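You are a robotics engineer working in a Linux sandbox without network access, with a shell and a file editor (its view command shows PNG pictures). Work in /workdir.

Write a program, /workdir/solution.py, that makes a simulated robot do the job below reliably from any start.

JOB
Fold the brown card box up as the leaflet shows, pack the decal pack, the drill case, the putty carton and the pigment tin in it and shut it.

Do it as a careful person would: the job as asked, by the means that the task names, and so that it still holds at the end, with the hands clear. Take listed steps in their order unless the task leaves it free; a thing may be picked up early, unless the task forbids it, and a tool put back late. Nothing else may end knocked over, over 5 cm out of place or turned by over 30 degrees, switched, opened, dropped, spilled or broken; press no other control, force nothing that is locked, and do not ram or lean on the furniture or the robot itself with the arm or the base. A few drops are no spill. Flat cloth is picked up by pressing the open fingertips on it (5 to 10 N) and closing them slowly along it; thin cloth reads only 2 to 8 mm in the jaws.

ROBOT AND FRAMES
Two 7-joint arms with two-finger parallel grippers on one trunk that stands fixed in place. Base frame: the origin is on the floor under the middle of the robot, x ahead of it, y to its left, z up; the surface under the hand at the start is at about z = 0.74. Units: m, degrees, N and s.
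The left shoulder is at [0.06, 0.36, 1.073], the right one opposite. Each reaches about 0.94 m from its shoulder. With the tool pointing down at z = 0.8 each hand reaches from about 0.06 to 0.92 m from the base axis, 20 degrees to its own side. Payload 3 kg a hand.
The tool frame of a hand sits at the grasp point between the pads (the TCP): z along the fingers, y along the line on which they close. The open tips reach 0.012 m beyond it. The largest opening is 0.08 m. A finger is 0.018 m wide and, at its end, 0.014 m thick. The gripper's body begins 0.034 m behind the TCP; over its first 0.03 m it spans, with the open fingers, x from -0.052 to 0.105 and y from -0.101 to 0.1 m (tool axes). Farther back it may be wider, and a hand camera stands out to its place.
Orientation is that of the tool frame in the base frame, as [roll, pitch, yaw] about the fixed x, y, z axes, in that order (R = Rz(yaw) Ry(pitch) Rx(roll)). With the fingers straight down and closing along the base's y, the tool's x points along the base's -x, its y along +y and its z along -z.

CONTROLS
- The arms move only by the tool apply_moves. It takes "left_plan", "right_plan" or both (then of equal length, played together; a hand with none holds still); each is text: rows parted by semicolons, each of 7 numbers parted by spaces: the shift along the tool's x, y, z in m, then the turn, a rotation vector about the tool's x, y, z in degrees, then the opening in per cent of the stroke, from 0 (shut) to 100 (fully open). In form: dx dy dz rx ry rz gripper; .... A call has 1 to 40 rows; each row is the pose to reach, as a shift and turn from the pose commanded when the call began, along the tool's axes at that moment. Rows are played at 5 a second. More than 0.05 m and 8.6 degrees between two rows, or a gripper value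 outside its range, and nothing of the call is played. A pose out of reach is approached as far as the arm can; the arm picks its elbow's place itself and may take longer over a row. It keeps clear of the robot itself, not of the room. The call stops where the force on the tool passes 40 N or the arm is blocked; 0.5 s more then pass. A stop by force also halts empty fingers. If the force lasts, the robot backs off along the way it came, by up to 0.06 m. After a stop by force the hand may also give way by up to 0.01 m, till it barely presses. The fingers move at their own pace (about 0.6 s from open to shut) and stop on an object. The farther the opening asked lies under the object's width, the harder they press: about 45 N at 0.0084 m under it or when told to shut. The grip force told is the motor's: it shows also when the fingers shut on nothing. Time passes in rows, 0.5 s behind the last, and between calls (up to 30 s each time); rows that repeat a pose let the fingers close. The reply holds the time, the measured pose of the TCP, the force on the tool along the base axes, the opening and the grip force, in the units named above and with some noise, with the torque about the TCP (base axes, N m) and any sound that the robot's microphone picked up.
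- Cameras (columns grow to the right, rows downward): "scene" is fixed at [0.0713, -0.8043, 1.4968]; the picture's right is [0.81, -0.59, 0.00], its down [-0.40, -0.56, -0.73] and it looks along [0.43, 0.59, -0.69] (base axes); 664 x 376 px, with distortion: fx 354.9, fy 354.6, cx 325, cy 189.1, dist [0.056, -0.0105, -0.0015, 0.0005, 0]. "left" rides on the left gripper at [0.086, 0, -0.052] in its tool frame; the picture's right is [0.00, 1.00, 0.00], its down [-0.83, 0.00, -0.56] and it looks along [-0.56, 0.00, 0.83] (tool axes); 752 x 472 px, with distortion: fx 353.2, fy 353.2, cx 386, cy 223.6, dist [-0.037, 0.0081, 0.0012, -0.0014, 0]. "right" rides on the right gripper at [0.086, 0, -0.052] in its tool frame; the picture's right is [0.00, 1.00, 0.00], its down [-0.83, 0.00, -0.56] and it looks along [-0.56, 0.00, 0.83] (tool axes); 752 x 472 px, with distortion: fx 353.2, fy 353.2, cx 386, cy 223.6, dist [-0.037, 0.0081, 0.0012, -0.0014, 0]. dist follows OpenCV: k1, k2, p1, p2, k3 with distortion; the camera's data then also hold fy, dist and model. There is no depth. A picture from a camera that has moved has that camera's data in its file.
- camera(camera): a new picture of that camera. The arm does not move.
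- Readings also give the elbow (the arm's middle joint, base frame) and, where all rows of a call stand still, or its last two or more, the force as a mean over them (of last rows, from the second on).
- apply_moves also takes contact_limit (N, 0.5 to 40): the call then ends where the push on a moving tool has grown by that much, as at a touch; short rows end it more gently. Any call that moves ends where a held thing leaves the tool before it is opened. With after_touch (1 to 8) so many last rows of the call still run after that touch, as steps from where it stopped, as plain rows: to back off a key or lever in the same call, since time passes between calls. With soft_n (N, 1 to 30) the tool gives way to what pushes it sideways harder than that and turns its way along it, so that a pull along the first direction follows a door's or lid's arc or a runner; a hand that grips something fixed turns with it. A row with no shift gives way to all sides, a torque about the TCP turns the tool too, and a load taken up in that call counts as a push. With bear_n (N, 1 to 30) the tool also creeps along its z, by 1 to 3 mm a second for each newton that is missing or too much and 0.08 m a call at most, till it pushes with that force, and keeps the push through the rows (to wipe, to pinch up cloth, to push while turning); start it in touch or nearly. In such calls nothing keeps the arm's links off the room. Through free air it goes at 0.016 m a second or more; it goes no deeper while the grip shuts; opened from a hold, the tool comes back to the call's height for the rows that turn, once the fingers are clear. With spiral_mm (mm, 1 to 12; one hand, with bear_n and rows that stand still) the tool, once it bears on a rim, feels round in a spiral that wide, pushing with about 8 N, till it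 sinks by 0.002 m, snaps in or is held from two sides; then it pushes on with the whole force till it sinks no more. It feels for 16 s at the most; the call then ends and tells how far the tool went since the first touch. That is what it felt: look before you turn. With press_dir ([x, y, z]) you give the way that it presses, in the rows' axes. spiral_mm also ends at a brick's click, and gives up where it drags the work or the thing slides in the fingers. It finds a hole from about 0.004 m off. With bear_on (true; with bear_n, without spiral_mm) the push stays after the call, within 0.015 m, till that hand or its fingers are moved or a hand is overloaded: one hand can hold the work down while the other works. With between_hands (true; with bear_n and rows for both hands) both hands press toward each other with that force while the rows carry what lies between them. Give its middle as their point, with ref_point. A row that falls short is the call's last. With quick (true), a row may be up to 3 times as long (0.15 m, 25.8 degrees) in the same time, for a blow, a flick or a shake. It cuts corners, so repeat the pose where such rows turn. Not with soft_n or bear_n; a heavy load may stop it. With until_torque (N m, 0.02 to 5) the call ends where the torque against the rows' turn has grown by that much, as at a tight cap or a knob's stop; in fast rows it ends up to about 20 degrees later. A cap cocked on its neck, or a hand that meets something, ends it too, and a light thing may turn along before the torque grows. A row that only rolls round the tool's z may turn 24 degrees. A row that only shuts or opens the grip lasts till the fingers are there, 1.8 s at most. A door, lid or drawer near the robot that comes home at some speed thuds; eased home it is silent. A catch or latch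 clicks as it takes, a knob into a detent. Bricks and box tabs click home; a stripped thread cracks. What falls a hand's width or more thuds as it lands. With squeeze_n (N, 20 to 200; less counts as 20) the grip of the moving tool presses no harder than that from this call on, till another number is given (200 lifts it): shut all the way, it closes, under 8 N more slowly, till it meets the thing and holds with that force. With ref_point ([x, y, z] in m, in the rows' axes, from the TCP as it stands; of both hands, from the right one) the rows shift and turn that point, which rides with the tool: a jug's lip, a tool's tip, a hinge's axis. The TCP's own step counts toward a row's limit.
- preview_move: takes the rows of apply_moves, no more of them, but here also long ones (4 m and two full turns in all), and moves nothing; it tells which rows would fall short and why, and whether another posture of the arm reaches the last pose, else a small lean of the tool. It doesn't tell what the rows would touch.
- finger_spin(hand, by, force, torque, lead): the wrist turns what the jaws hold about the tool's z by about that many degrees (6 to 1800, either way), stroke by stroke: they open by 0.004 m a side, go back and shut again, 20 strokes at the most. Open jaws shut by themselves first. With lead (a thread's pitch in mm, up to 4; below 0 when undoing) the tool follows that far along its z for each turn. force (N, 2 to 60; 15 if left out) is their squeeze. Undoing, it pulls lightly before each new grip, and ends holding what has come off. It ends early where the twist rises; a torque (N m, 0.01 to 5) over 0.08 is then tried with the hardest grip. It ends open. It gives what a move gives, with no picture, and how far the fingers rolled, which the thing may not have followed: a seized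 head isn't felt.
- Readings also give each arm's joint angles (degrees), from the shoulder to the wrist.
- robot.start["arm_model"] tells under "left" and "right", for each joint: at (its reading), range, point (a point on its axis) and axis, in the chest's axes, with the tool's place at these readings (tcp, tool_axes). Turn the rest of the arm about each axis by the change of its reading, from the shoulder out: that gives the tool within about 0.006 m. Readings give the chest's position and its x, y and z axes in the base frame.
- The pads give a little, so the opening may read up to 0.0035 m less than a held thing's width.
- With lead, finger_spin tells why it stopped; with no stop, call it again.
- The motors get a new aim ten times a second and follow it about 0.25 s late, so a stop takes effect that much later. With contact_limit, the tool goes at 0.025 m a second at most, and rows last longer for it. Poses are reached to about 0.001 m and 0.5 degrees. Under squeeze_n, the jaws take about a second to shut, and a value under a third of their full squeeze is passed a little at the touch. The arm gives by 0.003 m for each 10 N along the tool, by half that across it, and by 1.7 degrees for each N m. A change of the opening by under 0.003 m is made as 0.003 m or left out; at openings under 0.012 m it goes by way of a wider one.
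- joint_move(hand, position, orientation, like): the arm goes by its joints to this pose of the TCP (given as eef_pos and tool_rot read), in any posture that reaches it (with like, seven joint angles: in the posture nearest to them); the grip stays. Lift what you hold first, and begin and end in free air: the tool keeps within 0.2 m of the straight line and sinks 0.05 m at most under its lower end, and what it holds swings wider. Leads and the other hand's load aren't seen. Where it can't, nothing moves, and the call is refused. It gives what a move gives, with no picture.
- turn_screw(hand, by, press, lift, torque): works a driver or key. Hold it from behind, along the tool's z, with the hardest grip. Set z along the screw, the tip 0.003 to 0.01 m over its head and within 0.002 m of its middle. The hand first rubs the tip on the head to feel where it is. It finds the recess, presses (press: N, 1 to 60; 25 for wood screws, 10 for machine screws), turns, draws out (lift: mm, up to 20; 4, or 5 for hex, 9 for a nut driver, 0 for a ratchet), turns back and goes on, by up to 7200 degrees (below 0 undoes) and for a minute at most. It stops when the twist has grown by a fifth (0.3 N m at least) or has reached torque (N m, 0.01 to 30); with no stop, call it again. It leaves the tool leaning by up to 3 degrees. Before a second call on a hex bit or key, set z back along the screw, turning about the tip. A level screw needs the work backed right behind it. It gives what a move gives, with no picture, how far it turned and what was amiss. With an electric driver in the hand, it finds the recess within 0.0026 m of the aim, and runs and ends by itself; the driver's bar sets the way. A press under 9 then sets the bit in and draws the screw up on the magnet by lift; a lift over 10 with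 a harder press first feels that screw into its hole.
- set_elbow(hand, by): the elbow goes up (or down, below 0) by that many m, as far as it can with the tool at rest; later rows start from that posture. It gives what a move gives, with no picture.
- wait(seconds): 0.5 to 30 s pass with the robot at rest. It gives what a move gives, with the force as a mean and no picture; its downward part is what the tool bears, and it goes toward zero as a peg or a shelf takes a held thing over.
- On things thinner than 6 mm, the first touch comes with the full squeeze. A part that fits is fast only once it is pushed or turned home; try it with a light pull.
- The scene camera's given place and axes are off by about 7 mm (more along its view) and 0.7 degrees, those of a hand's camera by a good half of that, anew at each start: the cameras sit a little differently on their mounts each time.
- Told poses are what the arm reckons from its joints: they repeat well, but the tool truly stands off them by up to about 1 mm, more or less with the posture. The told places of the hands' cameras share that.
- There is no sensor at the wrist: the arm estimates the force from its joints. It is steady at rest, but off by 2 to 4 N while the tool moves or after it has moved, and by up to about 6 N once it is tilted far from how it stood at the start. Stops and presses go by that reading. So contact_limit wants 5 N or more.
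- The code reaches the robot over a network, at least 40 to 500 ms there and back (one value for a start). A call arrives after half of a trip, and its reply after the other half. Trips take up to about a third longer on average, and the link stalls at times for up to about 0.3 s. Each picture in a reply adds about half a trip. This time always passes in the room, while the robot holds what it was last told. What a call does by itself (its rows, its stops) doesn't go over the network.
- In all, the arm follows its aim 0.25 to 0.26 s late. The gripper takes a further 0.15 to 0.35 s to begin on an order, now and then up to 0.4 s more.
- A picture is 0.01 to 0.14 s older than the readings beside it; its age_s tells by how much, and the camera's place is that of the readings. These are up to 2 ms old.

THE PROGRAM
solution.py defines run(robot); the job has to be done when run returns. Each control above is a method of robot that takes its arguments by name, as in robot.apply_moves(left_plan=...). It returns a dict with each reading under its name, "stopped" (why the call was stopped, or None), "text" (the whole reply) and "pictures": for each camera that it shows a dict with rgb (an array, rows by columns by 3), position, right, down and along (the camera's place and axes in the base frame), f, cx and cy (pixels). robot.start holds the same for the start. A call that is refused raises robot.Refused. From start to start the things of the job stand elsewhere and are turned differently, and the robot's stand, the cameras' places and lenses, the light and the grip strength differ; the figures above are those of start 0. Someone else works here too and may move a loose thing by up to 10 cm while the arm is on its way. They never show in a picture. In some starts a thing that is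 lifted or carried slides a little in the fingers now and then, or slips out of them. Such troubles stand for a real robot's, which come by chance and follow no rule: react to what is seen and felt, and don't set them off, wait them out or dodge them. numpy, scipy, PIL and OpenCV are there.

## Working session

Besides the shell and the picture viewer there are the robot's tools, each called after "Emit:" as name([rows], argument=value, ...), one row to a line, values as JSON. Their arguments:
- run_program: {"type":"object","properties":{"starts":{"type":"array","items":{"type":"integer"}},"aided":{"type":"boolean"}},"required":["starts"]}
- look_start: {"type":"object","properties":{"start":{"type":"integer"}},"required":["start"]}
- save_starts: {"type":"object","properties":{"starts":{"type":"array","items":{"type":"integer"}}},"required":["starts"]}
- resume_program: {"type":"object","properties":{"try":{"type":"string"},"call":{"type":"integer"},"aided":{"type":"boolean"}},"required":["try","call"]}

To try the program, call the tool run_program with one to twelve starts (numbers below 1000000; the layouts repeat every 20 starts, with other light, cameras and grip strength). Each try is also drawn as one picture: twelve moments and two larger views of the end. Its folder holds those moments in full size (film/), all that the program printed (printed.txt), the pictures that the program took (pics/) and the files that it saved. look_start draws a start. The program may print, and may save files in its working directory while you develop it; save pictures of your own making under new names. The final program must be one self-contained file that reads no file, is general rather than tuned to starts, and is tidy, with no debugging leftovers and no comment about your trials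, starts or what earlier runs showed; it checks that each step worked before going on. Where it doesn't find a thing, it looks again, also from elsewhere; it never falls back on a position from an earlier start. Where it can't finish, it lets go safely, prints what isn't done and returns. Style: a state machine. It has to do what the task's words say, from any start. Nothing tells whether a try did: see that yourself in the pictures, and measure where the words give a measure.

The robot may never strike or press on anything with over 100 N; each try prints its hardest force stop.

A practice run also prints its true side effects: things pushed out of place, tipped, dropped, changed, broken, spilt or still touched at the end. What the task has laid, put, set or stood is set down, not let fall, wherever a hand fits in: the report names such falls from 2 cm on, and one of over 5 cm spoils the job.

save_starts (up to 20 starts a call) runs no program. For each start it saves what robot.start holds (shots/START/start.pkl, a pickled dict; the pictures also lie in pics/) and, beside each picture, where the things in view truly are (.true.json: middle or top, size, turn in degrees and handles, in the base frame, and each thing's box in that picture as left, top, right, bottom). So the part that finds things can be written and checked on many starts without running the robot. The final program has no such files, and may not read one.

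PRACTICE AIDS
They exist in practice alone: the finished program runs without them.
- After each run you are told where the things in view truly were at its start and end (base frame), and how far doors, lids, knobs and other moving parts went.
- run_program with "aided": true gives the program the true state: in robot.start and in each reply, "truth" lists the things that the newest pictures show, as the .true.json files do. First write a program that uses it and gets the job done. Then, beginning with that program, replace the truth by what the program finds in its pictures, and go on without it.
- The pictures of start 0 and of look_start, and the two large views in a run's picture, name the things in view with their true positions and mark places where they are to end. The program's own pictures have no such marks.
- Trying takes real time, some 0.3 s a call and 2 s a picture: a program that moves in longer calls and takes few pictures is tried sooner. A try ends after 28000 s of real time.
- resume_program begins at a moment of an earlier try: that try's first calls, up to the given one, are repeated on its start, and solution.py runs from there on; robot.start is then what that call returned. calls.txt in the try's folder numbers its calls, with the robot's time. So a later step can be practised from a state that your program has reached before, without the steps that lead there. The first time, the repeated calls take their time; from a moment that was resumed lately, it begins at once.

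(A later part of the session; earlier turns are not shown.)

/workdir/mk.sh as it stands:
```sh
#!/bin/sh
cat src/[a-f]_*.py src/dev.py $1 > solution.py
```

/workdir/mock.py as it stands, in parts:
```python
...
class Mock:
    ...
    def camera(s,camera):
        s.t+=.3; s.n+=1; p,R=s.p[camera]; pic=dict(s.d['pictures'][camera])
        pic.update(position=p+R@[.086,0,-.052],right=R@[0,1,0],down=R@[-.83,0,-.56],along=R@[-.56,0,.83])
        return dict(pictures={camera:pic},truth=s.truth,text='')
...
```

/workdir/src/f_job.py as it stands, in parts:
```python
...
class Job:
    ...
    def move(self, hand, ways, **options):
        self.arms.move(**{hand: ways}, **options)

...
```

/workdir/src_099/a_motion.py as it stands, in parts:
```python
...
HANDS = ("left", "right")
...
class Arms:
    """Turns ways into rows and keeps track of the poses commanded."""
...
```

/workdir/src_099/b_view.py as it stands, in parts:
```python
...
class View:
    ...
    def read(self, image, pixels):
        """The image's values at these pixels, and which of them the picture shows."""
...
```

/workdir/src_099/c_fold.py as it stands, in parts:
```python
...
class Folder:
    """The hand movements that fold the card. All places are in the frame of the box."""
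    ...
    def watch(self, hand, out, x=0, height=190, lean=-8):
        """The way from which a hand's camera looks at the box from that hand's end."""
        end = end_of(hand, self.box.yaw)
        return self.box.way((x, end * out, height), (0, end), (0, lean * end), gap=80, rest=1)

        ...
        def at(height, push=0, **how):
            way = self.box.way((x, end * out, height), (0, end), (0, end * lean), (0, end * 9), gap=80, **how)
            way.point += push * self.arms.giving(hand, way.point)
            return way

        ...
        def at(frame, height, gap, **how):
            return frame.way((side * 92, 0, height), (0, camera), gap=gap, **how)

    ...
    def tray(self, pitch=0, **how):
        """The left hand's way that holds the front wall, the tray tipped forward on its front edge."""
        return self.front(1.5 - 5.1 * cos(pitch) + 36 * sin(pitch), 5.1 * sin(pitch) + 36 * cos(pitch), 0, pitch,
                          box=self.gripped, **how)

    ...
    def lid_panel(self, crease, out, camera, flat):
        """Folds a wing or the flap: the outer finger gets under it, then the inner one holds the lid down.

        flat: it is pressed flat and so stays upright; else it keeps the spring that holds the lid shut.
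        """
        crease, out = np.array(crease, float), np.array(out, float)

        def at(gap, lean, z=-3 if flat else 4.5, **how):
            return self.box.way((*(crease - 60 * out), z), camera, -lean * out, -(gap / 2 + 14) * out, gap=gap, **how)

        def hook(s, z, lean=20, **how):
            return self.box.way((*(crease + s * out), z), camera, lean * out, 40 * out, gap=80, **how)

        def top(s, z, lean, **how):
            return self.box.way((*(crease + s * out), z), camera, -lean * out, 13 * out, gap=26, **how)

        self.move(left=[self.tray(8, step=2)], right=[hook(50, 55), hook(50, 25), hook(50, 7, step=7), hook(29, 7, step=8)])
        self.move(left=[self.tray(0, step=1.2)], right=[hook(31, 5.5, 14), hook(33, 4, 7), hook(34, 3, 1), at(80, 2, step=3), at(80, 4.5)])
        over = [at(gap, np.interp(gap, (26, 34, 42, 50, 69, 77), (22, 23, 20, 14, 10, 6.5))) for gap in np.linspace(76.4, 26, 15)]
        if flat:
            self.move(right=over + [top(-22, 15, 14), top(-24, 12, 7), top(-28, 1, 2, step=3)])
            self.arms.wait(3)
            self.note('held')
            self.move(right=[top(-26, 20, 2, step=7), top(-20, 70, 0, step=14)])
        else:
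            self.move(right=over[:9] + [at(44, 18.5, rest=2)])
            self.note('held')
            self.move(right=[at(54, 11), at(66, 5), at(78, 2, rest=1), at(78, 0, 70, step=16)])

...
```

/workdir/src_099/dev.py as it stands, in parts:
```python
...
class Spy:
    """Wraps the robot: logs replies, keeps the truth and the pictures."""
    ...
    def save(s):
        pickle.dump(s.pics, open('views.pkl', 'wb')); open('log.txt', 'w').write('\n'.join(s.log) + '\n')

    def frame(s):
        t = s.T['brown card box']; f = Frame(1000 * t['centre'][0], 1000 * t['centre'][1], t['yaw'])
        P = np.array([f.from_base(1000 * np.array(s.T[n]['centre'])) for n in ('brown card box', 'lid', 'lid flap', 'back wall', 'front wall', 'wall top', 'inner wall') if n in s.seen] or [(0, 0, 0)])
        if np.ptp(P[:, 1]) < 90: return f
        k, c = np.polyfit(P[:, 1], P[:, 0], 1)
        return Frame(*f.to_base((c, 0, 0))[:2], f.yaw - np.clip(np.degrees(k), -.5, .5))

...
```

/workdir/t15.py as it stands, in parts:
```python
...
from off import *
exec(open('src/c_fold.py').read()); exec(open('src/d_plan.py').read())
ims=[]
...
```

```bash
cd /workdir && cat src/e_look.py && cat src/e_card.py
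```

```text
def outcome(step):
    """The panels that a step moves, each with the angle that it should leave and the range in which it may lie instead."""
    name, side = step
    wall = "side wall", side
    if name == "side crease":
        return {wall: (17, 0, 100)}
    if name == "side wall":
        return {wall: (87, 0, 120), ("back ear", side): (-14, -36, 20), ("front ear", side): (-14, -36, 20)}
    if name.endswith("ear"):
        return {step: (94, -30, 130), wall: (87, 78, 96)}
    if name in ("front wall", "inner wall"):
        front, top, inner = (48, 48, 5) if name == "front wall" else (90, 79, 100)
        return {("front wall", 0): (front, 0, 90), ("wall top", 0): (top, 0, 100), ("inner wall", 0): (inner, 0, 105)} | {
            ("side wall", each): (88, 83, 91) for each in (-1, 1)}
    if name == "lid press":
        return {("back wall", 0): (88, 80, 92), ("lid", 0): (94, 60, 96)}
    if name == "lid":
        return {("back wall", 0): (88, 30, 92), step: (93, 0, 96), ("flap", 0): (87, 10, 100)}
    return {step: {"wing": (100, 0, 130), "flap": (52, 0, 100), "back wall": (41, 0, 90)}[name]} if step in PANELS else {}


class Eyes:
    """Takes the pictures and keeps what they have shown: the panels' angles and where the things to pack lie."""

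    def __init__(self, robot, arms):
        self.robot, self.arms = robot, arms
        self.fixes, self.groups = {hand: np.zeros(6) for hand in HANDS}, []
        self.angles = dict.fromkeys(PANELS, 0.0)
        self.things, self.dropped = {}, set()
        self.store = None       # about the middle of the board

    def view(self, picture, hand, carrying=False):
        return View(picture, hand, {each: (self.arms.pose(each), self.arms.gap(each)) for each in HANDS}, self.fixes, carrying)

    def look(self, *hands, carrying=False):
        return [self.view(self.robot.camera(camera=hand)["pictures"][hand], hand, carrying) for hand in hands]

    def expected(self, loose):
        return self.angles | {key: limits[0] for key, limits in loose.items()}

    def sure_part(self, loose):
        """The card without the edges of the panels that may lie at any angle."""
        return Card(self.expected(loose),
                    [member for key, (_, low, high) in loose.items() if high - low > 20 for member in family(key)])

    def size_up(self, view, box, card):
        """vote() for a camera whose mount isn't known yet. Moves the camera along its view till the card has the right size."""
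        def trial(depth):
            fix[2] = depth
            return vote([view], vote([view], box, card, 14, 2)[0], card, 4, 1.5)

        fix = self.fixes[view.hand]
        before, trials = fix[2], {depth: trial(depth) for depth in (fix[2], *range(-18, 19, 4))}
        best = max(trials, key=lambda depth: trials[depth][1] - 0.1 * abs(depth))
        fix[2] = best if trials[best][2] > 0.105 else before
        return trials[best]

    def locate(self, views, box, loose):
        """The frame of the box if it shows near this one, else None. Reads the angles of the loose panels."""
        card = self.sure_part(loose)
        box = vote(views, vote(views, box, card, 22, 6)[0], card, 4, 1.5)[0]
        guesses = [read_angles(views, box, start, loose) for start in (self.expected(loose), self.angles)]
        angles = read_angles(views, box, max(guesses, key=lambda guess: guess[1])[0], loose)[0]
        card, found = Card(angles), []
        for view in views:
            own, total, mean = vote([view], box, card, 4, 1.5) if len(self.groups) > 1 else self.size_up(view, box, card)
            if total > 6 and mean > 0.105:
                found.append((view, edge_marks(view, own, card)))
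        if not found:
            return None
        self.angles = angles
        if len(found) < 2 or len(self.groups) > 6:
            return fit([(box, found)])[0]
        if len(self.groups) == 1 and not loose and self.groups[0][0].near(box, 12):
            found += self.groups.pop()[1]
        groups = self.groups + [(box, found)]
        self.groups = [(frame, marks) for frame, (_, marks) in zip(fit(groups, HANDS), groups)]
        return self.groups[-1][0]

    def search(self, views, box, loose):
        """The frame of the box if it shows anywhere around this one, else None."""
        card, shifts = self.sure_part(loose), np.arange(-120, 121, 48)
        trials = [vote(views, Frame(box.x + x, box.y + y, box.yaw + yaw), card, 25, 6)
                  for x, y, yaw in product(shifts, shifts, range(-36, 37, 12))]
        trials = [vote(views, frame, card, 6, 3) for frame, _, _ in sorted(trials, key=lambda trial: -trial[1])[:12]]
        return self.locate(views, max(trials, key=lambda trial: trial[1])[0], loose)

    def sight(self, views, box, table):
        """Notes where the things to pack show in these pictures. Gives the names of those that do."""
        def possible(view, frame):
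            hidden = card.hides(box.from_base([frame.to_base((0, 0, 21))]), box.from_base(view.eye))[0]
            return not hidden and (self.store is None or frame.near(self.store, 190) or table.clearance(frame.origin[None])[0] > 0)

        card, seen = Card(self.angles), []
        for name in ITEMS:
            known = [self.things[name].frame] if name in self.things else []
            spots = [(view, frame) for view in views for frame in colour_spots(view, name) + known if possible(view, frame)]
            poses = [(False, 0)] + [(True, yaw) for yaw in range(0, 180, 9) if name in self.dropped]
            found = [(*fit_solid(view, frame.beside(0, 0, yaw), Solid(name, FLOOR if in_box(box, frame) else BOARD, on_edge)), on_edge, view)
                     for (view, frame), (on_edge, yaw) in product(spots, poses)]
            frame, score, on_edge, view = max(found, key=lambda each: each[1] / (1 + 0.2 * each[2]), default=(None, 0, False, None))
            if score > (0.4 if known and frame and not frame.near(known[0], 25) else 0.24):
                solid = Solid(name, support_under(view, frame, Solid(name, BOARD, on_edge), box), on_edge)
                self.things[name] = Thing(fit_solid(view, frame, solid)[0], solid)
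                seen.append(name)
            if self.store is None and len(self.things) > 1:
                self.store = Frame(*np.mean([thing.frame.origin[:2] for thing in self.things.values()], 0), 0)
        return seen


def both(line):
    return [line, [(-x, y) for x, y in line]]


def panel_table():
    """Each panel of the flat blank: its parent, the two ends of its crease and its cut edges."""
    panels = {
        ("front wall", 0): (None, [(92, -71.5), (-92, -71.5)], both([(92, -71.5), (92, -124.7)])),
        ("wall top", 0): (("front wall", 0), [(90, -124.7), (-90, -124.7)], both([(90, -124.7), (89, -132)])),
        ("inner wall", 0): (("wall top", 0), [(89, -132), (-89, -132)], both([(89, -132), (86, -182), (68, -182)])
                            + both([(66, -186), (34, -186)]) + [[(32, -182), (-32, -182)]]),
        ("back wall", 0): (None, [(-92, 71.5), (92, 71.5)], both([(92, 71.5), (92, 125)])),
        ("lid", 0): (("back wall", 0), [(-87, 125), (87, 125)], []),
        ("flap", 0): (("lid", 0), [(-82, 257), (82, 257)], [[(82, 257), (81, 282), (71, 303.5), (-71, 303.5), (-81, 282), (-82, 257)]])}
    for side in (-1, 1):
        def flipped(line, end=1):
            return [(side * x, end * y) for x, y in line]

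        panels["side wall", side] = None, flipped([(91.5, 68.3), (91.5, -68.3)])[::side], [flipped([(144.5, -68.3), (144.5, 68.3)])]
        panels["wing", side] = ("lid", 0), flipped([(87, 252), (87, 131)])[::side], [
            flipped([(87, 131), (110, 148), (126, 171), (132, 190), (132, 236), (87, 252)])]
        for name, end in (("back ear", 1), ("front ear", -1)):
            panels[name, side] = ("side wall", side), flipped([(94.5, 68.3), (143.5, 68.3)], end)[::side * end], [
                flipped([(94.5, 68.3), (94.5, 127.5), (133.5, 127.5), (143.5, 107.5), (143.5, 68.3)], end)]
    return panels


def pieces_of(lines, height=1.5, length=19):
    """The middles and directions of short pieces of level lines."""
    lines = [np.c_[line, np.full(len(line), height)] for line in lines]
    pieces = [(a + (b - a) * (k + 0.5) / n, unit(b - a)) for line in lines for a, b in zip(line, line[1:])
              for n in [round(np.linalg.norm(b - a) / length)] for k in range(n)]
    return np.array(pieces).reshape(-1, 2, 3).transpose(1, 0, 2)


def outline_of(key):
    _, crease, cuts = PANELS[key]
    corners = crease + sum(cuts, []) + sum((other[1] for other in PANELS.values() if other[0] == key), [])
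    return cv2.convexHull(np.float32(corners))[:, 0].astype(float)


def family(key):
    """A panel and all that hang on it."""
    return [key] + [child for other in PANELS if PANELS[other][0] == key for child in family(other)]


UP = np.array([0, 0, 1.0])
PANELS = panel_table()
OUTLINES = {key: outline_of(key) for key in PANELS} | {None: np.array([(92, 72), (-92, 72), (-92, -72), (92, -72)], float)}
PIECES = {key: (pieces_of([crease]), pieces_of(cuts)) for key, (_, crease, cuts) in PANELS.items()}
SLOTS = pieces_of(both([(32, -64.5), (68, -64.5)]), 3)


class Card:
    """The card with its panels at given angles, in the frame of the box; those that are unsure don't count as edges."""

    radius = 170

    def __init__(self, angles, unsure=(), bent=()):
        self.unsure, self.flat = unsure, {key: abs(angles[key]) < 10 and key not in bent for key in PANELS}
        self.places = {None: (np.eye(3), np.zeros(3))}
        for key, (parent, crease, _) in PANELS.items():
            first, last = np.c_[crease, (1.5, 1.5)]
            axes, shift = self.places[parent]
            folded = axes @ turn(angles[key] * unit(last - first))
            self.places[key] = folded, shift + (axes - folded) @ first

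    def lines(self, eye):
        """The pieces of edges that show from eye: their middles, directions and whether they are flat creases."""
        found = [(*SLOTS, False)]
        for key in PANELS:
            if key in self.unsure:
                continue
            (axes, shift), (crease, (middles, alongs)) = self.places[key], PIECES[key]
            seen, out = (eye - shift) @ axes, alongs[:, [1, 0, 2]] * (1, -1, 0)
            out *= np.sign((out[:, :2] * (middles[:, :2] - OUTLINES[key].mean(0))).sum(1, keepdims=True))
            behind = (out * (seen - middles)).sum(1, keepdims=True) < 0.05 * np.linalg.norm(seen - middles, axis=1, keepdims=True)
            found.append((shift + (middles + behind * 1.5 * np.sign(seen[2]) * UP) @ axes.T, alongs @ axes.T, False))
            faces, flat = np.array([axes[:, 2], self.places[PANELS[key][0]][0][:, 2]]), self.flat[key]
            middles = shift + crease[0] @ axes.T
            inside = all(faces @ (eye - middles[0]) > 0)
            if inside or not flat:
                corner = 1.5 * faces.sum(0) / max(1 + faces[0] @ faces[1], 0.5) * (1 if inside else -0.8)
                found.append((middles + corner, crease[1] @ axes.T, flat))
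        middles, alongs = (np.vstack([part[k] for part in found]) for k in (0, 1))
        shown = ~self.hides(middles, eye)
        return middles[shown], alongs[shown], np.concatenate([np.full(len(part[0]), part[2]) for part in found])[shown]

    def hides(self, points, eye):
        hidden = np.zeros(len(points), bool)
        for key, (axes, shift) in self.places.items():
            near, far, outline = (points - shift) @ axes, (eye - shift) @ axes, OUTLINES[key]
            share = (1.5 - near[:, 2]) / (far[2] - near[:, 2] + 1e-9)
            hits, sides = (near + share[:, None] * (far - near))[:, None, :2] - outline, np.roll(outline, -1, 0) - outline
            hidden |= (share > 0.004) & (share < 1) & (sides[:, 0] * hits[..., 1] > sides[:, 1] * hits[..., 0]).all(1)
        return hidden

    @staticmethod
    def image(view):
        return view.logs

    @staticmethod
    def evidence(colour, flat):
        """A flat crease is a faint dark line; an edge is any sharp step or line."""
        step = 3.1 * (gaussian_filter1d(colour, 2.4, 1, order=1) - gaussian_filter1d(colour, 7, 1, order=1))
        edge = np.sqrt((step ** 2 + (9 * gaussian_filter1d(colour, 3, 1, order=2)) ** 2).mean(2))
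        edge = gaussian_filter1d(edge / (edge + 0.025), 1.5)
        dark = 36 * gaussian_filter1d(colour.mean(2), 6, order=2)
        return np.where(flat[:, None], 0.4 * dark / (np.abs(dark) + 0.015), edge - gaussian_filter1d(edge, 12))


def profiles(view, frame, shape, reach):
    """How much each piece of a shape's edges looks like an edge or a crease at offsets across it, in steps of half a mm.

    Gives the middles of the pieces that the picture shows, their pixels, the pixel step of 1 mm across them and the evidence.
    """
    middles, alongs, flat = shape.lines(frame.from_base(view.eye))
    first, pixels, last = (view.pixels(frame.to_base(middles + k * alongs)) for k in (-7, 0, 7))
    run = last - first
    length = np.linalg.norm(run, axis=1, keepdims=True) + 1e-9
    size = np.linalg.norm(frame.to_base(middles) - view.eye, axis=1, keepdims=True) / view.picture["f"]
    across = run[:, ::-1] * (1, -1) / length / size
    offsets = np.arange(-reach - 8, reach + 8.1, 0.5)
    spots = pixels[:, None, None] + run[:, None, None] * np.linspace(-0.55, 0.55, 9)[:, None, None] + across[:, None, None] * offsets[:, None]
    values, shown = view.read(shape.image(view), spots)
    evidence = shape.evidence(values.mean(1), flat) * shown.all(1)
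    good = shown[:, :, len(offsets) // 2].all(1) & (length * size > 4)[:, 0]
    return middles[good], pixels[good], across[good], evidence[good, 16:-16]


def vote(views, frame, shape, reach, swing):
    """The frame within reach and swing of this one at which a shape's edges show best, with their summed and mean evidence."""
    shifts = np.linspace(-reach, reach, 21)
    moves = np.stack(np.meshgrid(shifts, shifts, np.linspace(-swing, swing, 11)), -1).reshape(-1, 3)
    span = int(reach + shape.radius * np.radians(swing) + 3)
    found = [profiles(view, frame, shape, span) for view in views]
    pivot, score = np.vstack([part[0] for part in found] + [[0, 0, 0]]).mean(0), np.zeros(len(moves))
    for view, (middles, pixels, across, evidence) in zip(views, found):
        steps = (1, 0, 0), (0, 1, 0), np.radians(np.cross(UP, middles - pivot))
        slopes = np.array([((view.pixels(frame.to_base(middles + step)) - pixels) * across).sum(1) for step in steps])
        places = np.rint(2 * (span + moves @ np.nan_to_num(slopes / (across ** 2).sum(1)))).astype(int)
        score += evidence[np.arange(len(evidence)), np.clip(places, 0, 4 * span)].sum(1)
    x, y, yaw = moves[score.argmax()]
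    return (Frame(*frame.to_base(pivot + (x, y, 0) - turn((0, 0, yaw)) @ pivot)[:2], frame.yaw + yaw),
            score.max(), score.max() / max(sum(len(part[0]) for part in found), 1))


def edge_marks(view, frame, shape, reach=3):
    """The marks for fit() of the edges that show within reach of where the shape has them."""
    middles, pixels, across, evidence = profiles(view, frame, shape, reach)
    peak = np.clip(evidence.argmax(1), 1, 4 * reach - 1)
    before, top, after = (evidence[np.arange(len(peak)), peak + k] for k in (-1, 0, 1))
    off = peak / 2 - reach + 0.25 * (after - before) / np.maximum(2 * top - before - after, 1e-9)
    found = (top > 0.05) & (top >= before) & (top >= after)
    return middles[found], (pixels + across * off[:, None])[found], (across / (across ** 2).sum(1, keepdims=True))[found]


def support(views, box, angles, bent):
    """How well the pictures bear out the card with its panels at these angles. Edges that fall together count once."""
    card, total = Card(angles, bent=bent), 0
    for view in views:
        middles, pixels, across, evidence = profiles(view, box, card, 1)
        normals, apart = across / (across ** 2).sum(1, keepdims=True), pixels[None] - pixels[:, None]
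        beside, along = (np.abs((apart * way[:, None]).sum(2)) for way in (normals, normals[:, ::-1] * (1, -1)))
        shared = np.clip(2 - beside / 2, 0, 1) * np.clip(1 - along / 19, 0, 1) * (np.abs(normals @ across.T) > 0.9)
        raised = np.interp(middles[:, 2], (5, 20), (0, 1))      # a raised edge stands out; a flat one may be a mere shadow
        gains = np.minimum(evidence.mean(1), 0.11 + 0.14 * raised) - 0.03 - 0.06 * raised
        total += np.sum(gains / np.maximum(shared.sum(1) - 0.2, 1))
    return total


def read_angles(views, box, angles, loose):
    """The angles that the pictures bear out best, the loose panels being tried one after the other, and their support."""
    def score(trial):
        return support(views, box, trial, loose) - sum(0.3 * min(abs(trial[key] - loose[key][0]) / 25, 1) for key in loose)

    for key, (_, low, high) in loose.items():
        angles = max((angles | {key: angle} for angle in np.r_[angles[key], np.arange(low, high + 1, 3)]), key=score)
        angles = max((angles | {key: angles[key] + change} for change in (0, -1, 1, -2, 2)), key=score)
    return angles, score(angles)
```

```bash
cd /workdir && cat src/a_motion.py && cat e30.py && cat t41.py && cat e27.py && cat lg.sh
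```

```text
import re
from collections import Counter, namedtuple
from itertools import product

import cv2
import numpy as np
from scipy.ndimage import distance_transform_edt, gaussian_filter1d, map_coordinates
from scipy.spatial.transform import Rotation

HANDS = ("left", "right")
OTHER = {"left": "right", "right": "left"}
SHOULDERS = {"left": np.array([60, 360]), "right": np.array([60, -360])}
TABLE = 740.0                   # all lengths are in mm, all angles in degrees


class Trouble(Exception):
    """A step did not work."""


def unit(v):
    v = np.asarray(v, float)
    return v / np.linalg.norm(v)


def cos(a):
    return np.cos(np.radians(a))


def sin(a):
    return np.sin(np.radians(a))


def turn(vector):
    """The rotation matrix of a rotation vector."""
    return Rotation.from_rotvec(np.asarray(vector, float), degrees=True).as_matrix()


def turn_of(matrix):
    return Rotation.from_matrix(matrix).as_rotvec(degrees=True)


def wrap(angle, period=360.0):
    return (angle + period / 2) % period - period / 2


class Way:
    """A pose of the TCP to pass, with the opening, the length of the rows to it and a pause."""

    def __init__(self, point, axes, gap=None, step=45.0, rest=0):
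        self.point, self.axes, self.gap, self.step, self.rest = point, axes, gap, step, rest


class Frame:
    """A place and a heading on the table top."""

    def __init__(self, x, y, yaw):
        self.x, self.y, self.yaw = x, y, yaw
        self.origin = np.array([x, y, TABLE])
        self.axes = turn((0, 0, yaw))

    def to_base(self, points):
        return self.origin + np.asarray(points, float) @ self.axes.T

    def from_base(self, points):
        return (np.asarray(points, float) - self.origin) @ self.axes

    def beside(self, x, y, yaw=0):
        """The frame that has this place and heading within this one."""
        return Frame(*self.to_base((x, y, 0))[:2], self.yaw + yaw)

    def near(self, other, distance):
        return np.linalg.norm(self.origin - other.origin) < distance

    def way(self, point, camera, lean=(0, 0), off=(0, 0), **how):
        """The way that brings a spot of the fingertips' plane to a point of this frame.

        camera: the side that the hand's camera is on; lean: how far the hand leans toward x and y;
        off: the spot, from the middle between the tips.
        """
        x = unit((camera[0], camera[1], 0))
        z = np.array([0, 0, -1.0])
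        tilt = turn((-lean[1], lean[0], 0))
        tcp = np.asarray(point, float) + tilt @ (-off[0], -off[1], 12)
        return Way(self.to_base(tcp), self.axes @ tilt @ np.stack([x, np.cross(z, x), z], 1), **how)


class Arms:
    """Turns ways into rows and keeps track of the poses commanded."""

    def __init__(self, robot):
        self.robot = robot
        self.reading = robot.start
        self.aim = {hand: self.pose(hand) for hand in HANDS}
        self.asked = {hand: min(80.0, self.gap(hand)) for hand in HANDS}
        self.heard, self.clicks = "", 0

    def pose(self, hand):
        angles = self.reading[hand + "_tool_rot"]
        return (1000 * np.array(self.reading[hand + "_eef_pos"]),
                Rotation.from_euler("xyz", angles, degrees=True).as_matrix())

    def tip(self, hand):
        point, axes = self.pose(hand)
        return point + 12 * axes[:, 2]

    def gap(self, hand):
        return 1000 * self.reading[hand + "_finger_gap"]

    def force(self, hand):
        return np.array(self.reading[hand + "_ft_force"])

    def rows(self, hand, ways):
        point, axes = self.aim[hand]
        gap, rows = self.asked[hand], []
        for way in ways:
            gap = gap if way.gap is None else way.gap
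            swing = turn_of(axes.T @ way.axes)
            n = max(1, int(np.ceil(max(np.linalg.norm(way.point - point) / way.step,
                                       np.linalg.norm(swing) / 8.3) - 1e-6)))
            rows += [(point + (way.point - point) * k / n, axes @ turn(swing * k / n), gap)
                     for k in range(1, n + 1)]
            rows += rows[-1:] * way.rest
            point, axes = way.point, way.axes
        return rows

    def plan(self, hand, rows):
        point, axes = self.aim[hand]
        return ";".join("%.5f %.5f %.5f %.3f %.3f %.3f %.1f"
                        % (*(axes.T @ (p - point) / 1000), *turn_of(axes.T @ r), gap / 0.8)
                        for p, r, gap in rows)

    def move(self, left=(), right=(), carrying=False, roughly=False, **options):
        """Plays the ways of one hand or of both; raises Trouble where they are cut short.

        Card that slides out from between the fingers also ends a call; the rest is then played.
        roughly: a hand in free air that comes as near as its arm can is near enough.
        """
        rows = {hand: self.rows(hand, ways) for hand, ways in zip(HANDS, (left, right)) if ways}
        self.heard = ""
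        while any(rows.values()):
            count = min(40, max(map(len, rows.values())))
            part = {hand: (rows[hand] + (rows[hand][-1:] or [self.at(hand)]) * count)[:count] for hand in rows}
            self.reading = self.robot.apply_moves(
                **{hand + "_plan": self.plan(hand, part[hand]) for hand in part}, **options)
            self.heard += self.reading["text"]
            self.clicks += self.reading["text"].count("click")
            stop = self.reading["stopped"] or ("out of reach" in self.reading["text"] and "out of reach")
            if stop:
                row = re.search(r"row (\d+).*left the tool", stop)
                done = min(count, int(row.group(1))) if row else count
                rest = {hand: self.at(hand) for hand in HANDS} | {hand: part[hand][done - 1] for hand in part}
                self.asked = {hand: rest[hand][2] for hand in HANDS}
                self.settle(*(HANDS if self.reading["stopped"] else part))
                if roughly and not self.reading["stopped"]:
                    return
                if carrying or not row:
                    raise Trouble("a move ended early (%s)" % stop.split(";")[0])
                rows = {hand: self.rows(hand, [Way(*rest[hand], step=4)]) + rows.get(hand, [])[done:] for hand in HANDS}
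                continue
            for hand in part:
                self.aim[hand], self.asked[hand] = part[hand][-1][:2], part[hand][-1][2]
                rows[hand] = rows[hand][count:]

    def at(self, hand):
        return (*self.aim[hand], self.asked[hand])

    def settle(self, *hands):
        """Takes the measured poses of free hands as the commanded ones."""
        for hand in hands:
            self.aim[hand] = self.pose(hand)

    def shifted(self, hand, by, **how):
        point, axes = self.aim[hand]
        return Way(point + np.asarray(by, float), axes, **how)

    def giving(self, hand, point):
        """How far the aim has to lie past a point for each newton of a push straight down on it."""
        back = SHOULDERS[hand] - point[:2]
        return np.r_[0.4 * unit(back), -1] * (0.27 + np.linalg.norm(back) / 2800)

    def untwist(self, hand):
        """Unwinds a shoulder or takes back an elbow that has wandered inward, the hand being high and in free air."""
        (point, axes), outward = self.pose(hand), 1 if hand == "left" else -1
        ahead = unit((point - 210 * axes[:, 2])[:2] - SHOULDERS[hand])
        elbow = 1000 * np.array(self.reading[hand + "_elbow"][:2]) - SHOULDERS[hand]
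        angles = self.reading[hand + "_joint angles"]
        if outward * (ahead[1] * elbow[0] - ahead[0] * elbow[1]) < 45 and abs(angles[2]) < 32:
            return
        heading = np.degrees(np.arctan2(-outward * ahead[1], ahead[0]))
        roll = wrap(heading - np.degrees(np.arctan2(outward * axes[1, 0], -axes[0, 0])) + 45) - 45
        try:
            self.reading = self.robot.joint_move(
                hand=hand, position=list(self.reading[hand + "_eef_pos"]), orientation=list(self.reading[hand + "_tool_rot"]),
                like=[float(angle) for angle in (heading, 15, 0, angles[3], 0, 40, roll)])
        except self.robot.Refused:
            return
        self.settle(hand)

    def wait(self, seconds):
        self.reading = self.robot.wait(seconds=seconds)

def run(robot):
    spy = Spy(robot); arms = Arms(spy); h = Folder(arms)
    h.box = h.gripped = Frame(503.3, -221.6, 188.4); arms.asked['left'] = 0
    move = h.move
    def logged(**a):
        try: move(**a)
        finally: h.note('call'); spy.say('   q', np.int32(arms.reading['right_joint angles']), h.box.from_base(arms.tip('right')), arms.reading['right_finger_force'])
    h.move = logged
    try: h.wing(1)
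    except Trouble as e: spy.say('!!', e); spy.say(arms.heard.replace('\n', ' | ')[:900]); print(spy.log.pop())
    finally: print('\n'.join(l[:170] for l in spy.log))
from ev import *
import os
def last(run):
    vs=load(run); return [w for w in vs if 'lid press' in w.tag][:2] or vs[-2:]
loose=outcome(('lid press',0))
for run in ['100_start124','100_start121','100_start127','100_start129','100_start130','100_start132','100_start135','100_start143','093_start102','093_start108']:
    vs=load(run)[-2:]; A=vs[0].angles; box=vs[0].true
    print(run,'%.0f'%A['lid',0],[np.round([support([w],box,A|{('lid',0):a},loose) for a in (76,80,84,88,91,94)],1) for w in vs])
vs=load('100_start124')[-2:]
sheet([draw(w,vs[0].true,vs[0].angles|{('lid',0):a})[60:420,100:652] for a in (94,84) for w in vs],2)


LR = {1: 'right ', -1: 'left ', 0: ''}
STOP = ''


def hinge_name(k):
    return {'side wall': LR[k[1]] + 'side', 'wing': LR[k[1]] + 'lid wing', 'flap': 'lid flap'}.get(k[0], LR[k[1]] + k[0])


class Dev(Job):
    """The job with a log; the truth is only logged."""

    def __init__(s, robot):
        s.spy = Spy(robot); Job.__init__(s, s.spy)
        for name in ('survey', 'find_box', 'place', 'hold', 'grip', 'fold', 'pick', 'put', 'shut', 'back_off', 'leave'):
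            def wrapped(name=name):
                s.spy.tag = '%s %s' % (name, s.todo[:1]); s.spy.done = list(s.done)
                if s.todo and s.todo[0][0] == STOP: return 'end'
                if name in ('fold', 'pick', 'shut', 'back_off', 'leave'): s.spy.say('==', s.spy.tag, s.box and np.int32([s.box.x, s.box.y, s.box.yaw]))
                try: return getattr(Job, name)(s)
                except Trouble as e: s.spy.say('!!', e); s.box and s.hands.note('trouble'); raise
            setattr(s, name, wrapped)

    def look(s, *hands):
        s.spy.box, s.spy.tried, s.spy.fixes = s.box and (s.box.x, s.box.y, s.box.yaw), s.tried, dict(s.eyes.fixes)
        before = [list(s.arms.reading[h + '_joint angles']) for h in hands]; views = Job.look(s, *hands)
        for h, q in zip(hands, before):
            if abs(q[2] - s.arms.reading[h + '_joint angles'][2]) > 3: s.spy.say('untwist', h, np.int32(q), np.int32(s.arms.reading[h + '_joint angles']))
        return views

    def locate(s, views, widely=False):
        ok = Job.locate(s, views, widely); s.hands.note(s.spy.tag.split()[0] + ' seen' * ok + ' !!LOST' * (not ok))
        bad = ['%s %.0f/%.0f' % (SHORT[hinge_name(k)], s.eyes.angles[k], s.spy.T[hinge_name(k)]['now']) for k in (outcome(s.todo[0]) if s.tried else ())
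               if hinge_name(k) in s.spy.seen and abs(s.eyes.angles[k] - s.spy.T[hinge_name(k)]['now']) > 4]
        if bad: s.spy.say('  misread', *bad)
        return ok

    def made(s, step):
        ok = Job.made(s, step)
        if not ok: s.spy.say('!! not made', step, s.arms.clicks, {SHORT[hinge_name(k)]: round(s.eyes.angles[k]) for k in outcome(step)})
        return ok

    def sight(s):
        seen = Job.sight(s); o = ''
        for n in seen:
            if n in s.spy.T:
                t, e = s.spy.T[n], s.eyes.things[n]
                o += ' %s%s%.0f z%d/%.0f' % (n[:3], e.frame.from_base(1000 * np.array(t['centre']))[:2].round(), 0 if e.solid.round else wrap(t['yaw'] - e.frame.yaw, 180), e.solid.support, 1000 * t['foot_top_z'][0] - 740)
        s.spy.say('  sight', o.replace('.', '') or seen); return seen


def run(robot):
    d = Dev(robot)
    try: d.run()
    finally: d.spy.save()
#!/bin/sh
# lg.sh RUN START [tail]
grep -v ^fit runs/$1_start$2/log.txt | sed 's/ (the readings are from.*//; s/the force on the tool passed its limit at//' | cut -c1-200 | tail -${3:-200}
```

```bash
cd /workdir && python3 t41.py; ./lg.sh 100 124 30
```

```text
100_start124 95 [array([-1.1, -2.2,  1.9, -0.5,  1.5,  2.2]), array([-1. , -0.3,  0.9, -0.7,  0.5,  0.1])]
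100_start121 95 [array([ 0.1, -1.4,  1.4,  0.3, -1.6,  0.3]), array([-0.6,  0.2, -0.2, -0.8,  1.4,  0.6])]
100_start127 95 [array([0.1, 0.2, 2.7, 0.1, 0.4, 2.3]), array([ 0.7,  0. ,  0.2,  0.6,  0.8, -0.3])]
100_start129 95 [array([-0.5, -1.6,  1.7,  0.5, -1.7,  1.3]), array([ 0.4,  0.7,  0.5, -0.3,  1.6,  0.7])]
100_start130 95 [array([-0.5, -0.4,  2.6,  0.1, -0.1,  2.2]), array([-0.7, -0.3, -0.4, -0.7,  1.1,  0.3])]
100_start132 95 [array([ 0. , -1. ,  1.7,  0.2, -0.5,  1.7]), array([ 0.2, -0.1,  0.4, -0. ,  1.8,  0.9])]
100_start135 95 [array([ 0.1, -0.6,  2.4,  0.7, -0.4,  1.8]), array([-1.2, -1. ,  0.4, -0.7,  0.7,  0.1])]
100_start143 94 [array([-0.5,  0.4,  2.8, -0.3,  0.8,  2.3]), array([-1.2, -1.2, -0.8, -0.8,  0.5, -0.2])]
093_start102 95 [array([ 0.2, -0.8,  2.3, -0.2,  0. ,  2.1]), array([ 0.8,  0.1, -0.1,  0.6,  0.5, -0.2])]
093_start108 95 [array([-0.4, -0.7,  1.9,  1.3, -0.3,  1.8]), array([-0.3,  0.7, -0.3, -0.1,  1.7,  0.9])]
#275 605s pressed l[0 -41 52] g50 F[0 -2 3]
#279 608s find_box seen l[0 -60 190] g80 F[-1 -1 0] r[0 352 126] g80 F[0 0 -1] fl=85
  misread L 84/94
!! not made ('lid press', 0) 2 {'B': 89, 'L': 84}
== shut [('lid press', 0)] [ 486 -163  180]
#280 612s pressed l[-1 -42 51] g50 F[-2 2 4]
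#284 615s find_box seen l[0 -60 190] g80 F[-1 -1 -1]
  misread L 84/94
!! not made ('lid press', 0) 2 {'B': 89, 'L': 84}
== shut [('lid press', 0)] [ 486 -163  180]
#285 620s pressed l[0 -42 51] g50 F[0 -1 4]
#289 622s find_box seen l[0 -59 191] g80 F[-1 -1 0]
  misread L 84/94
!! not made ('lid press', 0) 2 {'B': 89, 'L': 84}
== shut [('lid press', 0)] [ 486 -163  180]
#290 627s pressed l[0 -42 51] g50 F[1 -2 4]
#294 630s find_box seen l[0 -61 189] g80 F[0 -1 1]
  misread L 84/94
!! not made ('lid press', 0) 2 {'B': 89, 'L': 84}
== shut [('lid press', 0)] [ 486 -163  180]
#295 634s pressed l[0 -42 51] g50 F[-2 1 3]
#299 637s find_box seen l[0 -59 191] g80 F[0 -1 0]
  misread L 85/94
!! not made ('lid press', 0) 2 {'B': 88, 'L': 85}
== shut [('lid press', 0)] [ 486 -162  180]
#300 642s pressed l[0 -42 51] g50 F[0 -3 4] L=95
#304 644s find_box seen l[0 -61 190] g80 F[-1 0 0]
  misread L 85/95
!! not made ('lid press', 0) 2 {'B': 88, 'L': 85}
== leave [('lid press', 0)] [ 486 -163  180]
```

```bash
cd /workdir && cat src/dev.py && cat ev.py && cat e31.py && sed -n 268,280p runs/100_start124/calls.txt | cut -c1-150
```

```text
import pickle
np.set_printoptions(precision=1, suppress=True, linewidth=200)
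SHORT = {'right side': 'S+', 'left side': 'S-', 'right back ear': 'eb+', 'left back ear': 'eb-', 'right front ear': 'ef+',
         'left front ear': 'ef-', 'front wall': 'F', 'wall top': 'T', 'inner wall': 'I', 'back wall': 'B', 'lid': 'L',
         'right lid wing': 'w+', 'left lid wing': 'w-', 'lid flap': 'fl'}


class Spy:
    """Wraps the robot: logs replies, keeps the truth and the pictures."""

    def __init__(s, robot):
        s.robot, s.start, s.Refused, s.T, s.seen, s.pics, s.n = robot, robot.start, robot.Refused, {}, [], [], 0
        s.state, s.log, s.tag = {}, [], ''
        s.note(robot.start)
        for h in HANDS:
            if h in robot.start.get('pictures', {}): s.keep(robot.start, h)

    def note(s, r):
        s.seen = []
        for t in r.get('truth') or []:
            n = t['name'].replace('brown card box ', ''); s.T[n] = t; s.seen.append(n)
        if 'left_eef_pos' in r: s.state = {k: v for k, v in r.items() if k not in ('pictures', 'text', 'truth')}

    def keep(s, r, cam):
        p = dict(r['pictures'][cam]); p.update(cam=cam, state=s.state, truth=r.get('truth'), tag='%d %s' % (s.n, s.tag), **{k: s.__dict__.get(k) for k in ('done', 'box', 'tried', 'fixes')}); p['all'] = dict(s.T)
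        s.pics.append(p)

    def say(s, *a): s.log.append(' '.join(map(str, a)))

    def __getattr__(s, name):
        def call(**a):
            r = getattr(s.robot, name)(**a); s.n += 1; s.note(r)
            if name == 'camera': s.keep(r, a['camera'])
            else:
                extra = [l[:130] for l in r['text'].split('\n') if l and not l.startswith(('time_s', 'left_', 'right_', 'chest', 'left joints', 'right joints'))
                         and 'changed by as much' not in l and 'stops so far' not in l]
                if extra: s.say('   >>', s.n, extra)
            return r
        return call

    def save(s):
        pickle.dump(s.pics, open('views.pkl', 'wb')); open('log.txt', 'w').write('\n'.join(s.log) + '\n')

    def frame(s):
        t = s.T['brown card box']; f = Frame(1000 * t['centre'][0], 1000 * t['centre'][1], t['yaw'])
        P = np.array([f.from_base(1000 * np.array(s.T[n]['centre'])) for n in ('brown card box', 'lid', 'lid flap', 'back wall', 'front wall', 'wall top', 'inner wall') if n in s.seen] or [(0, 0, 0)])
        if np.ptp(P[:, 1]) < 90: return f
        k, c = np.polyfit(P[:, 1], P[:, 0], 1)
        return Frame(*f.to_base((c, 0, 0))[:2], f.yaw - np.clip(np.degrees(k), -.5, .5))

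    def show(s, tag, arms, box, hands=HANDS):
        o = '#%d %.0fs %s' % (s.n, arms.reading['time_s'], tag)
        last = s.__dict__.setdefault('last', {})
        for h in hands:
            now = np.r_[arms.tip(h), arms.gap(h), arms.force(h) / 2]
            if h not in last or np.abs(now - last[h]).max() > 1.6:
                last[h] = now
                o += ' %s%s g%.0f F%s' % (h[0], box.from_base(arms.tip(h)).round(0).astype(int), arms.gap(h), (box.axes.T @ arms.force(h)).round(0).astype(int))
        for n in SHORT:
            if n in s.seen and abs(s.T[n]['now'] - last.get(n, 0)) > 1.9:
                last[n] = s.T[n]['now']; o += ' %s=%.0f' % (SHORT[n], last[n])
        if 'brown card box' in s.seen:
            b = s.T['brown card box']; t = s.frame(); now = np.r_[box.from_base(t.origin)[:2], wrap(t.yaw - box.yaw)]
            if np.abs(now - last.get('box', 99)).max() > 1.1 or b['tilt'] > 2:
                last['box'] = now; o += ' | box %s %s' % (now, b['tilt'] or '')
        if 'box leaflet' in s.T:
            now = 1000 * np.array(s.T['box leaflet']['centre'][:2])
            if np.abs(now - last.setdefault('leaf', now)).max() > 2: o += ' !!LEAFLET %s' % (now - last['leaf']); last['leaf'] = now
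        s.say(o.replace('   ', ' ').replace('  ', ' ').replace('[ ', '['))
import pickle,glob,sys,time
for f in sorted(glob.glob('src/[a-e]_*.py')): exec(open(f).read())
np.set_printoptions(precision=1,suppress=True,linewidth=200)
LR={1:'right ',-1:'left ',0:''}
def hname(k): return {'side wall':LR[k[1]]+'side','wing':LR[k[1]]+'lid wing','flap':'lid flap'}.get(k[0],LR[k[1]]+k[0])
def tframe(T,seen):
    t=T['brown card box']; f=Frame(1000*t['centre'][0],1000*t['centre'][1],t['yaw'])
    P=np.array([f.from_base(1000*np.array(T[n]['centre'])) for n in('brown card box','lid','lid flap','back wall','front wall','wall top','inner wall') if n in seen] or [(0,0,0)])
    if np.ptp(P[:,1])<90: return f
    k,c=np.polyfit(P[:,1],P[:,0],1); return Frame(*f.to_base((c,0,0))[:2],f.yaw-np.clip(np.degrees(k),-.5,.5))
def load(run):
    v=pickle.load(open('runs/'+run+'/views.pkl','rb')); fixes=dict([p for p in v if p.get('fixes')][-1]['fixes']); out=[]
    for i,p in enumerate(v):
        st=p['state']; h=p['cam']
        G={k:((1000*np.array(st[k+'_eef_pos']),Rotation.from_euler('xyz',st[k+'_tool_rot'],degrees=True).as_matrix()),1000*st[k+'_finger_gap']) for k in HANDS}
        w=View(p,h,G,fixes,'put' in p['tag'] and not p['tried']); w.i=i; w.tag=p['tag']; w.p=p
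        T=dict(p['all']); seen=[t['name'].replace('brown card box ','') for t in p['truth'] or []]
        if i+1<len(v) and v[i+1]['state'] is st: T.update(v[i+1]['all'])
        w.T,w.seen=T,seen; w.true=tframe(T,seen) if 'brown card box' in T else None
        w.angles={k:T.get(hname(k),{}).get('now',0) for k in PANELS}; out.append(w)
    return out
def diff(a,b): return np.r_[b.from_base(a.origin)[:2],wrap(a.yaw-b.yaw)]
def draw(w,box,angles,sc=1.,keys=None):
    im=cv2.resize(np.uint8(np.clip(w.rgb*150/np.percentile(w.rgb,60),0,255))[...,::-1],None,fx=sc,fy=sc,interpolation=cv2.INTER_CUBIC)
    m,a,flat=(keys or Card(angles)).lines(box.from_base(w.eye))
    for p,q,f in zip(w.pixels(box.to_base(m-4*a)),w.pixels(box.to_base(m+4*a)),flat):
        if np.isfinite(p+q).all(): cv2.line(im,np.int32(((p+.5)*sc-.5)*16),np.int32(((q+.5)*sc-.5)*16),(255,255,0) if f else (0,255,0),1,cv2.LINE_AA,4)
    cv2.putText(im,'%d %s'%(w.i,w.tag),(4,16),0,.5,(0,255,255),1); return im
def sheet(ims,n):
    ims=list(ims)
    while len(ims)%n: ims.append(ims[0]*0)
    cv2.imwrite('v/a.png',np.vstack([np.hstack(ims[i:i+n]) for i in range(0,len(ims),n)]))

def run(robot):
    spy = Spy(robot); arms = Arms(spy); h = Folder(arms)
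    spy.camera(camera='left'); spy.camera(camera='right')
    h.box = spy.frame().beside(0, OFF); h.note('start')
    move = h.move
    def logged(**a):
        if CREASED and len(a.get('right', [])) == 7:
            for w in a['right']: move(right=[w]); h.note('row')
        else: move(**a)
    h.move = logged
    try: h.shut(CREASED); spy.camera(camera='left'); h.note('end')
    except Trouble as e: spy.say('!!', e); h.note('trouble')
    finally: print('\n'.join(l[:170] for l in spy.log))
OFF, CREASED = 0, True
268 590.5 s camera
269 590.6 s camera
270 597.0 s apply_moves
271 598.4 s apply_moves
272 600.3 s apply_moves
273 600.4 s camera
274 600.6 s camera
275 605.1 s apply_moves
276 606.5 s apply_moves
277 607.7 s apply_moves
278 607.8 s camera
279 608.0 s camera
280 612.4 s apply_moves
```

```bash
cd /workdir && python3 - <<'E'
s=open('src/c_fold.py').read()
old=s[s.index("        self.move(left=[self.tray(0, step=1.2)], right=[hook(31"):s.index("        if flat:\n")]
new='''        first = 9.3 if flat else 6.5
        self.move(left=[self.tray(0, step=1.2)],
                  right=[hook(31, 5.5, 14), hook(33, 4, 7), hook(34, 3, 1), at(80, 2, step=3), at(80, first - 2)])
        over = [at(gap, np.interp(gap, (26, 34, 42, 50, 69, 77), (22, 23, 20, 14, 7 + first / 2, first)))
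                for gap in np.linspace(76.4, 26, 15)]
'''
s=s.replace(old,new); open('src/c_fold.py','w').write(s)
E
cat > e32.py <<'E'

def run(robot):
    spy = Spy(robot); arms = Arms(spy); h = Folder(arms)
    spy.fixes = {k: np.zeros(6) for k in HANDS}
    spy.camera(camera='left'); spy.camera(camera='right')
    h.box = spy.frame()
    for out, height, lean in ((110, 170, 0), (150, 170, 8), (170, 150, 12), (190, 170, 8)):
        arms.move(left=[h.watch('left', out, height=height, lean=lean)], roughly=True); spy.camera(camera='left')
    spy.save()
E
./mk.sh e30.py; grep -n "wing" runs/093_start126/log.txt | head; sed -n 140,150p runs/093_start126/calls.txt
```

```text
79:== fold [('wing', 1)] [ 503 -222  188]
83:== back_off [('wing', 1)] [ 503 -222  188]
86:!! not made ('wing', 1) 2 {'w+': 12}
89:== fold [('wing', 1)] [ 503 -220  188]
93:== back_off [('wing', 1)] [ 503 -220  188]
96:!! not made ('wing', 1) 2 {'w+': 15}
99:== fold [('wing', 1)] [ 504 -221  188]
103:== fold [('wing', -1)] [ 503 -220  188]
140 325.7 s apply_moves
141 329.0 s apply_moves
142 331.9 s apply_moves
143 332.0 s camera
144 340.9 s apply_moves
145 343.0 s apply_moves
146 343.1 s camera
147 347.4 s apply_moves
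148 349.2 s apply_moves
149 350.1 s apply_moves
150 352.5 s apply_moves
```

Emit:
resume_program(try="runs/093_start126", call=145, aided=true)

```text
start 126: the program ran to its end; ended at 359 s after 5 calls; force stops 0; side effects: swap box front is still touched; swap box inner is still touched; picture: runs/101_start126/film.png
truly, at the start (base frame, m): brown card box middle [0.51, -0.171, 0.741], turned -178.0 degrees; decal pack middle [0.425, 0.103, 0.756], turned 85.0 degrees; brown card box inside top [0.51, -0.173, 0.743], turned -178.0 degrees; drill case middle [0.49, 0.142, 0.756], turned 94.0 degrees; putty carton middle [0.357, 0.115, 0.757], turned 92.0 degrees; pigment tin middle [0.543, 0.076, 0.757], turned 89.0 degrees; brown card box left back ear middle [0.631, -0.264, 0.741], turned to 0.0 degrees (shut 90.0, open 0.0); brown card box back wall middle [0.514, -0.269, 0.741], turned to -0.0 degrees (shut 90.0, open 0.0); brown card box left lid wing middle [0.624, -0.361, 0.741], turned to 0.0 degrees (shut 90.0, open 0.0); brown card box left side middle [0.628, -0.166, 0.741], turned to -0.0 degrees (shut 90.0, open 0.0); brown card box lid middle [0.517, -0.362, 0.741], turned to 0.0 degrees (shut 90.0, open 0.0); box leaflet middle [0.82, -0.217, 0.873], turned -81.0 degrees; folded blue t-shirt middle [0.737, 0.39, 0.771], turned -89.0 degrees; brown card box lid flap middle [0.521, -0.451, 0.741], turned to 0.0 degrees (shut 90.0, open 0.0); brown card box right back ear middle [0.396, -0.273, 0.741], turned to 0.0 degrees (shut 90.0, open 0.0); brown card box left front ear middle [0.624, -0.069, 0.741], turned to -0.0 degrees (shut 90.0, open 0.0)
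truly, at the end (base frame, m): brown card box middle [0.504, -0.222, 0.742], turned -171.0 degrees; brown card box inside top [0.504, -0.224, 0.743], turned -171.0 degrees; brown card box wall top middle [0.493, -0.155, 0.796], turned to 81.1 degrees (shut 90.0, open 0.0); brown card box inner wall middle [0.494, -0.158, 0.77], turned to 99.3 degrees (shut 90.0, open 0.0); brown card box front wall middle [0.493, -0.151, 0.769], turned to 89.6 degrees (shut 90.0, open 0.0); brown card box right lid wing middle [0.452, -0.427, 0.761], turned to 99.4 degrees (shut 90.0, open 0.0); brown card box lid middle [0.534, -0.411, 0.742], turned to 0.0 degrees (shut 90.0, open 0.0); brown card box right side middle [0.413, -0.237, 0.768], turned to 88.8 degrees (shut 90.0, open 0.0); brown card box left side middle [0.595, -0.208, 0.768], turned to 88.8 degrees (shut 90.0, open 0.0); brown card box lid flap middle [0.548, -0.498, 0.742], turned to 1.3 degrees (shut 90.0, open 0.0); brown card box right back ear middle [0.452, -0.298, 0.769], turned to 93.8 degrees (shut 90.0, open 0.0); brown card box left back ear middle [0.576, -0.278, 0.769], turned to 93.6 degrees (shut 90.0, open 0.0); brown card box back wall middle [0.52, -0.319, 0.742], turned to 0.1 degrees (shut 90.0, open 0.0); brown card box left lid wing middle [0.64, -0.397, 0.742], turned to 0.6 degrees (shut 90.0, open 0.0); supplies board middle [0.449, 0.113, 0.744], turned 89.0 degrees; box leaflet middle [0.82, -0.217, 0.873], turned -81.0 degrees
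truly, parts that move: brown card box left back ear turns from 90 (shut) to 0 (open) degrees: 0 at the start, 0 to 93.6 on the way, 93.6 at the end; brown card box back wall turns from 90 (shut) to 0 (open) degrees: -0 at the start, -2.2 to 0.2 on the way, 0.1 at the end; brown card box left lid wing turns from 90 (shut) to 0 (open) degrees: 0 at the start, 0 to 0.6 on the way, 0.6 at the end; brown card box left side turns from 90 (shut) to 0 (open) degrees: -0 at the start, -0 to 88.9 on the way, 88.8 at the end; brown card box lid turns from 90 (shut) to 0 (open) degrees: 0 at the start, -0.9 to 0.1 on the way, 0 at the end; brown card box lid flap turns from 90 (shut) to 0 (open) degrees: 0 at the start, 0 to 1.4 on the way, 1.3 at the end; brown card box right back ear turns from 90 (shut) to 0 (open) degrees: 0 at the start, 0 to 93.8 on the way, 93.8 at the end; brown card box left front ear turns from 90 (shut) to 0 (open) degrees: -0 at the start, -0 to -0 on the way, -0 at the end
#1 347s call l[0 -74 36] g9 F[1 1 -1] r[79 216 20] g80 F[2 1 -2] S+=89 S-=89 eb+=94 eb-=94 F=90 T=81 I=99 B=-2 | box [-0.3 -0.5 0.3] 7
   q [  50   32  -49  148  116   26 -203] [ 78.8 215.5  20.3] 0.1
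#2 349s call l[0 -69 36] g9 F[1 2 0] r[80 216 7] g80 F[5 -4 11] B=0 w+=41
   q [  52   39  -51  143   63   33 -153] [ 80.  215.8   7.1] 0.0
#3 354s call r[48 216 5] g27 F[7 1 15] w+=172
   q [  49   40  -49  139   65   32 -154] [ 47.7 216.1   5. ] 2.6
#4 357s held
#5 359s call r[55 215 69] g26 F[0 -1 0] w+=99
   q [  61   30  -63  146   56   32 -148] [ 54.6 215.   69.1] 0.0
```

```bash
cd /workdir && ./mk.sh e32.py
```

```text
(no output)
```

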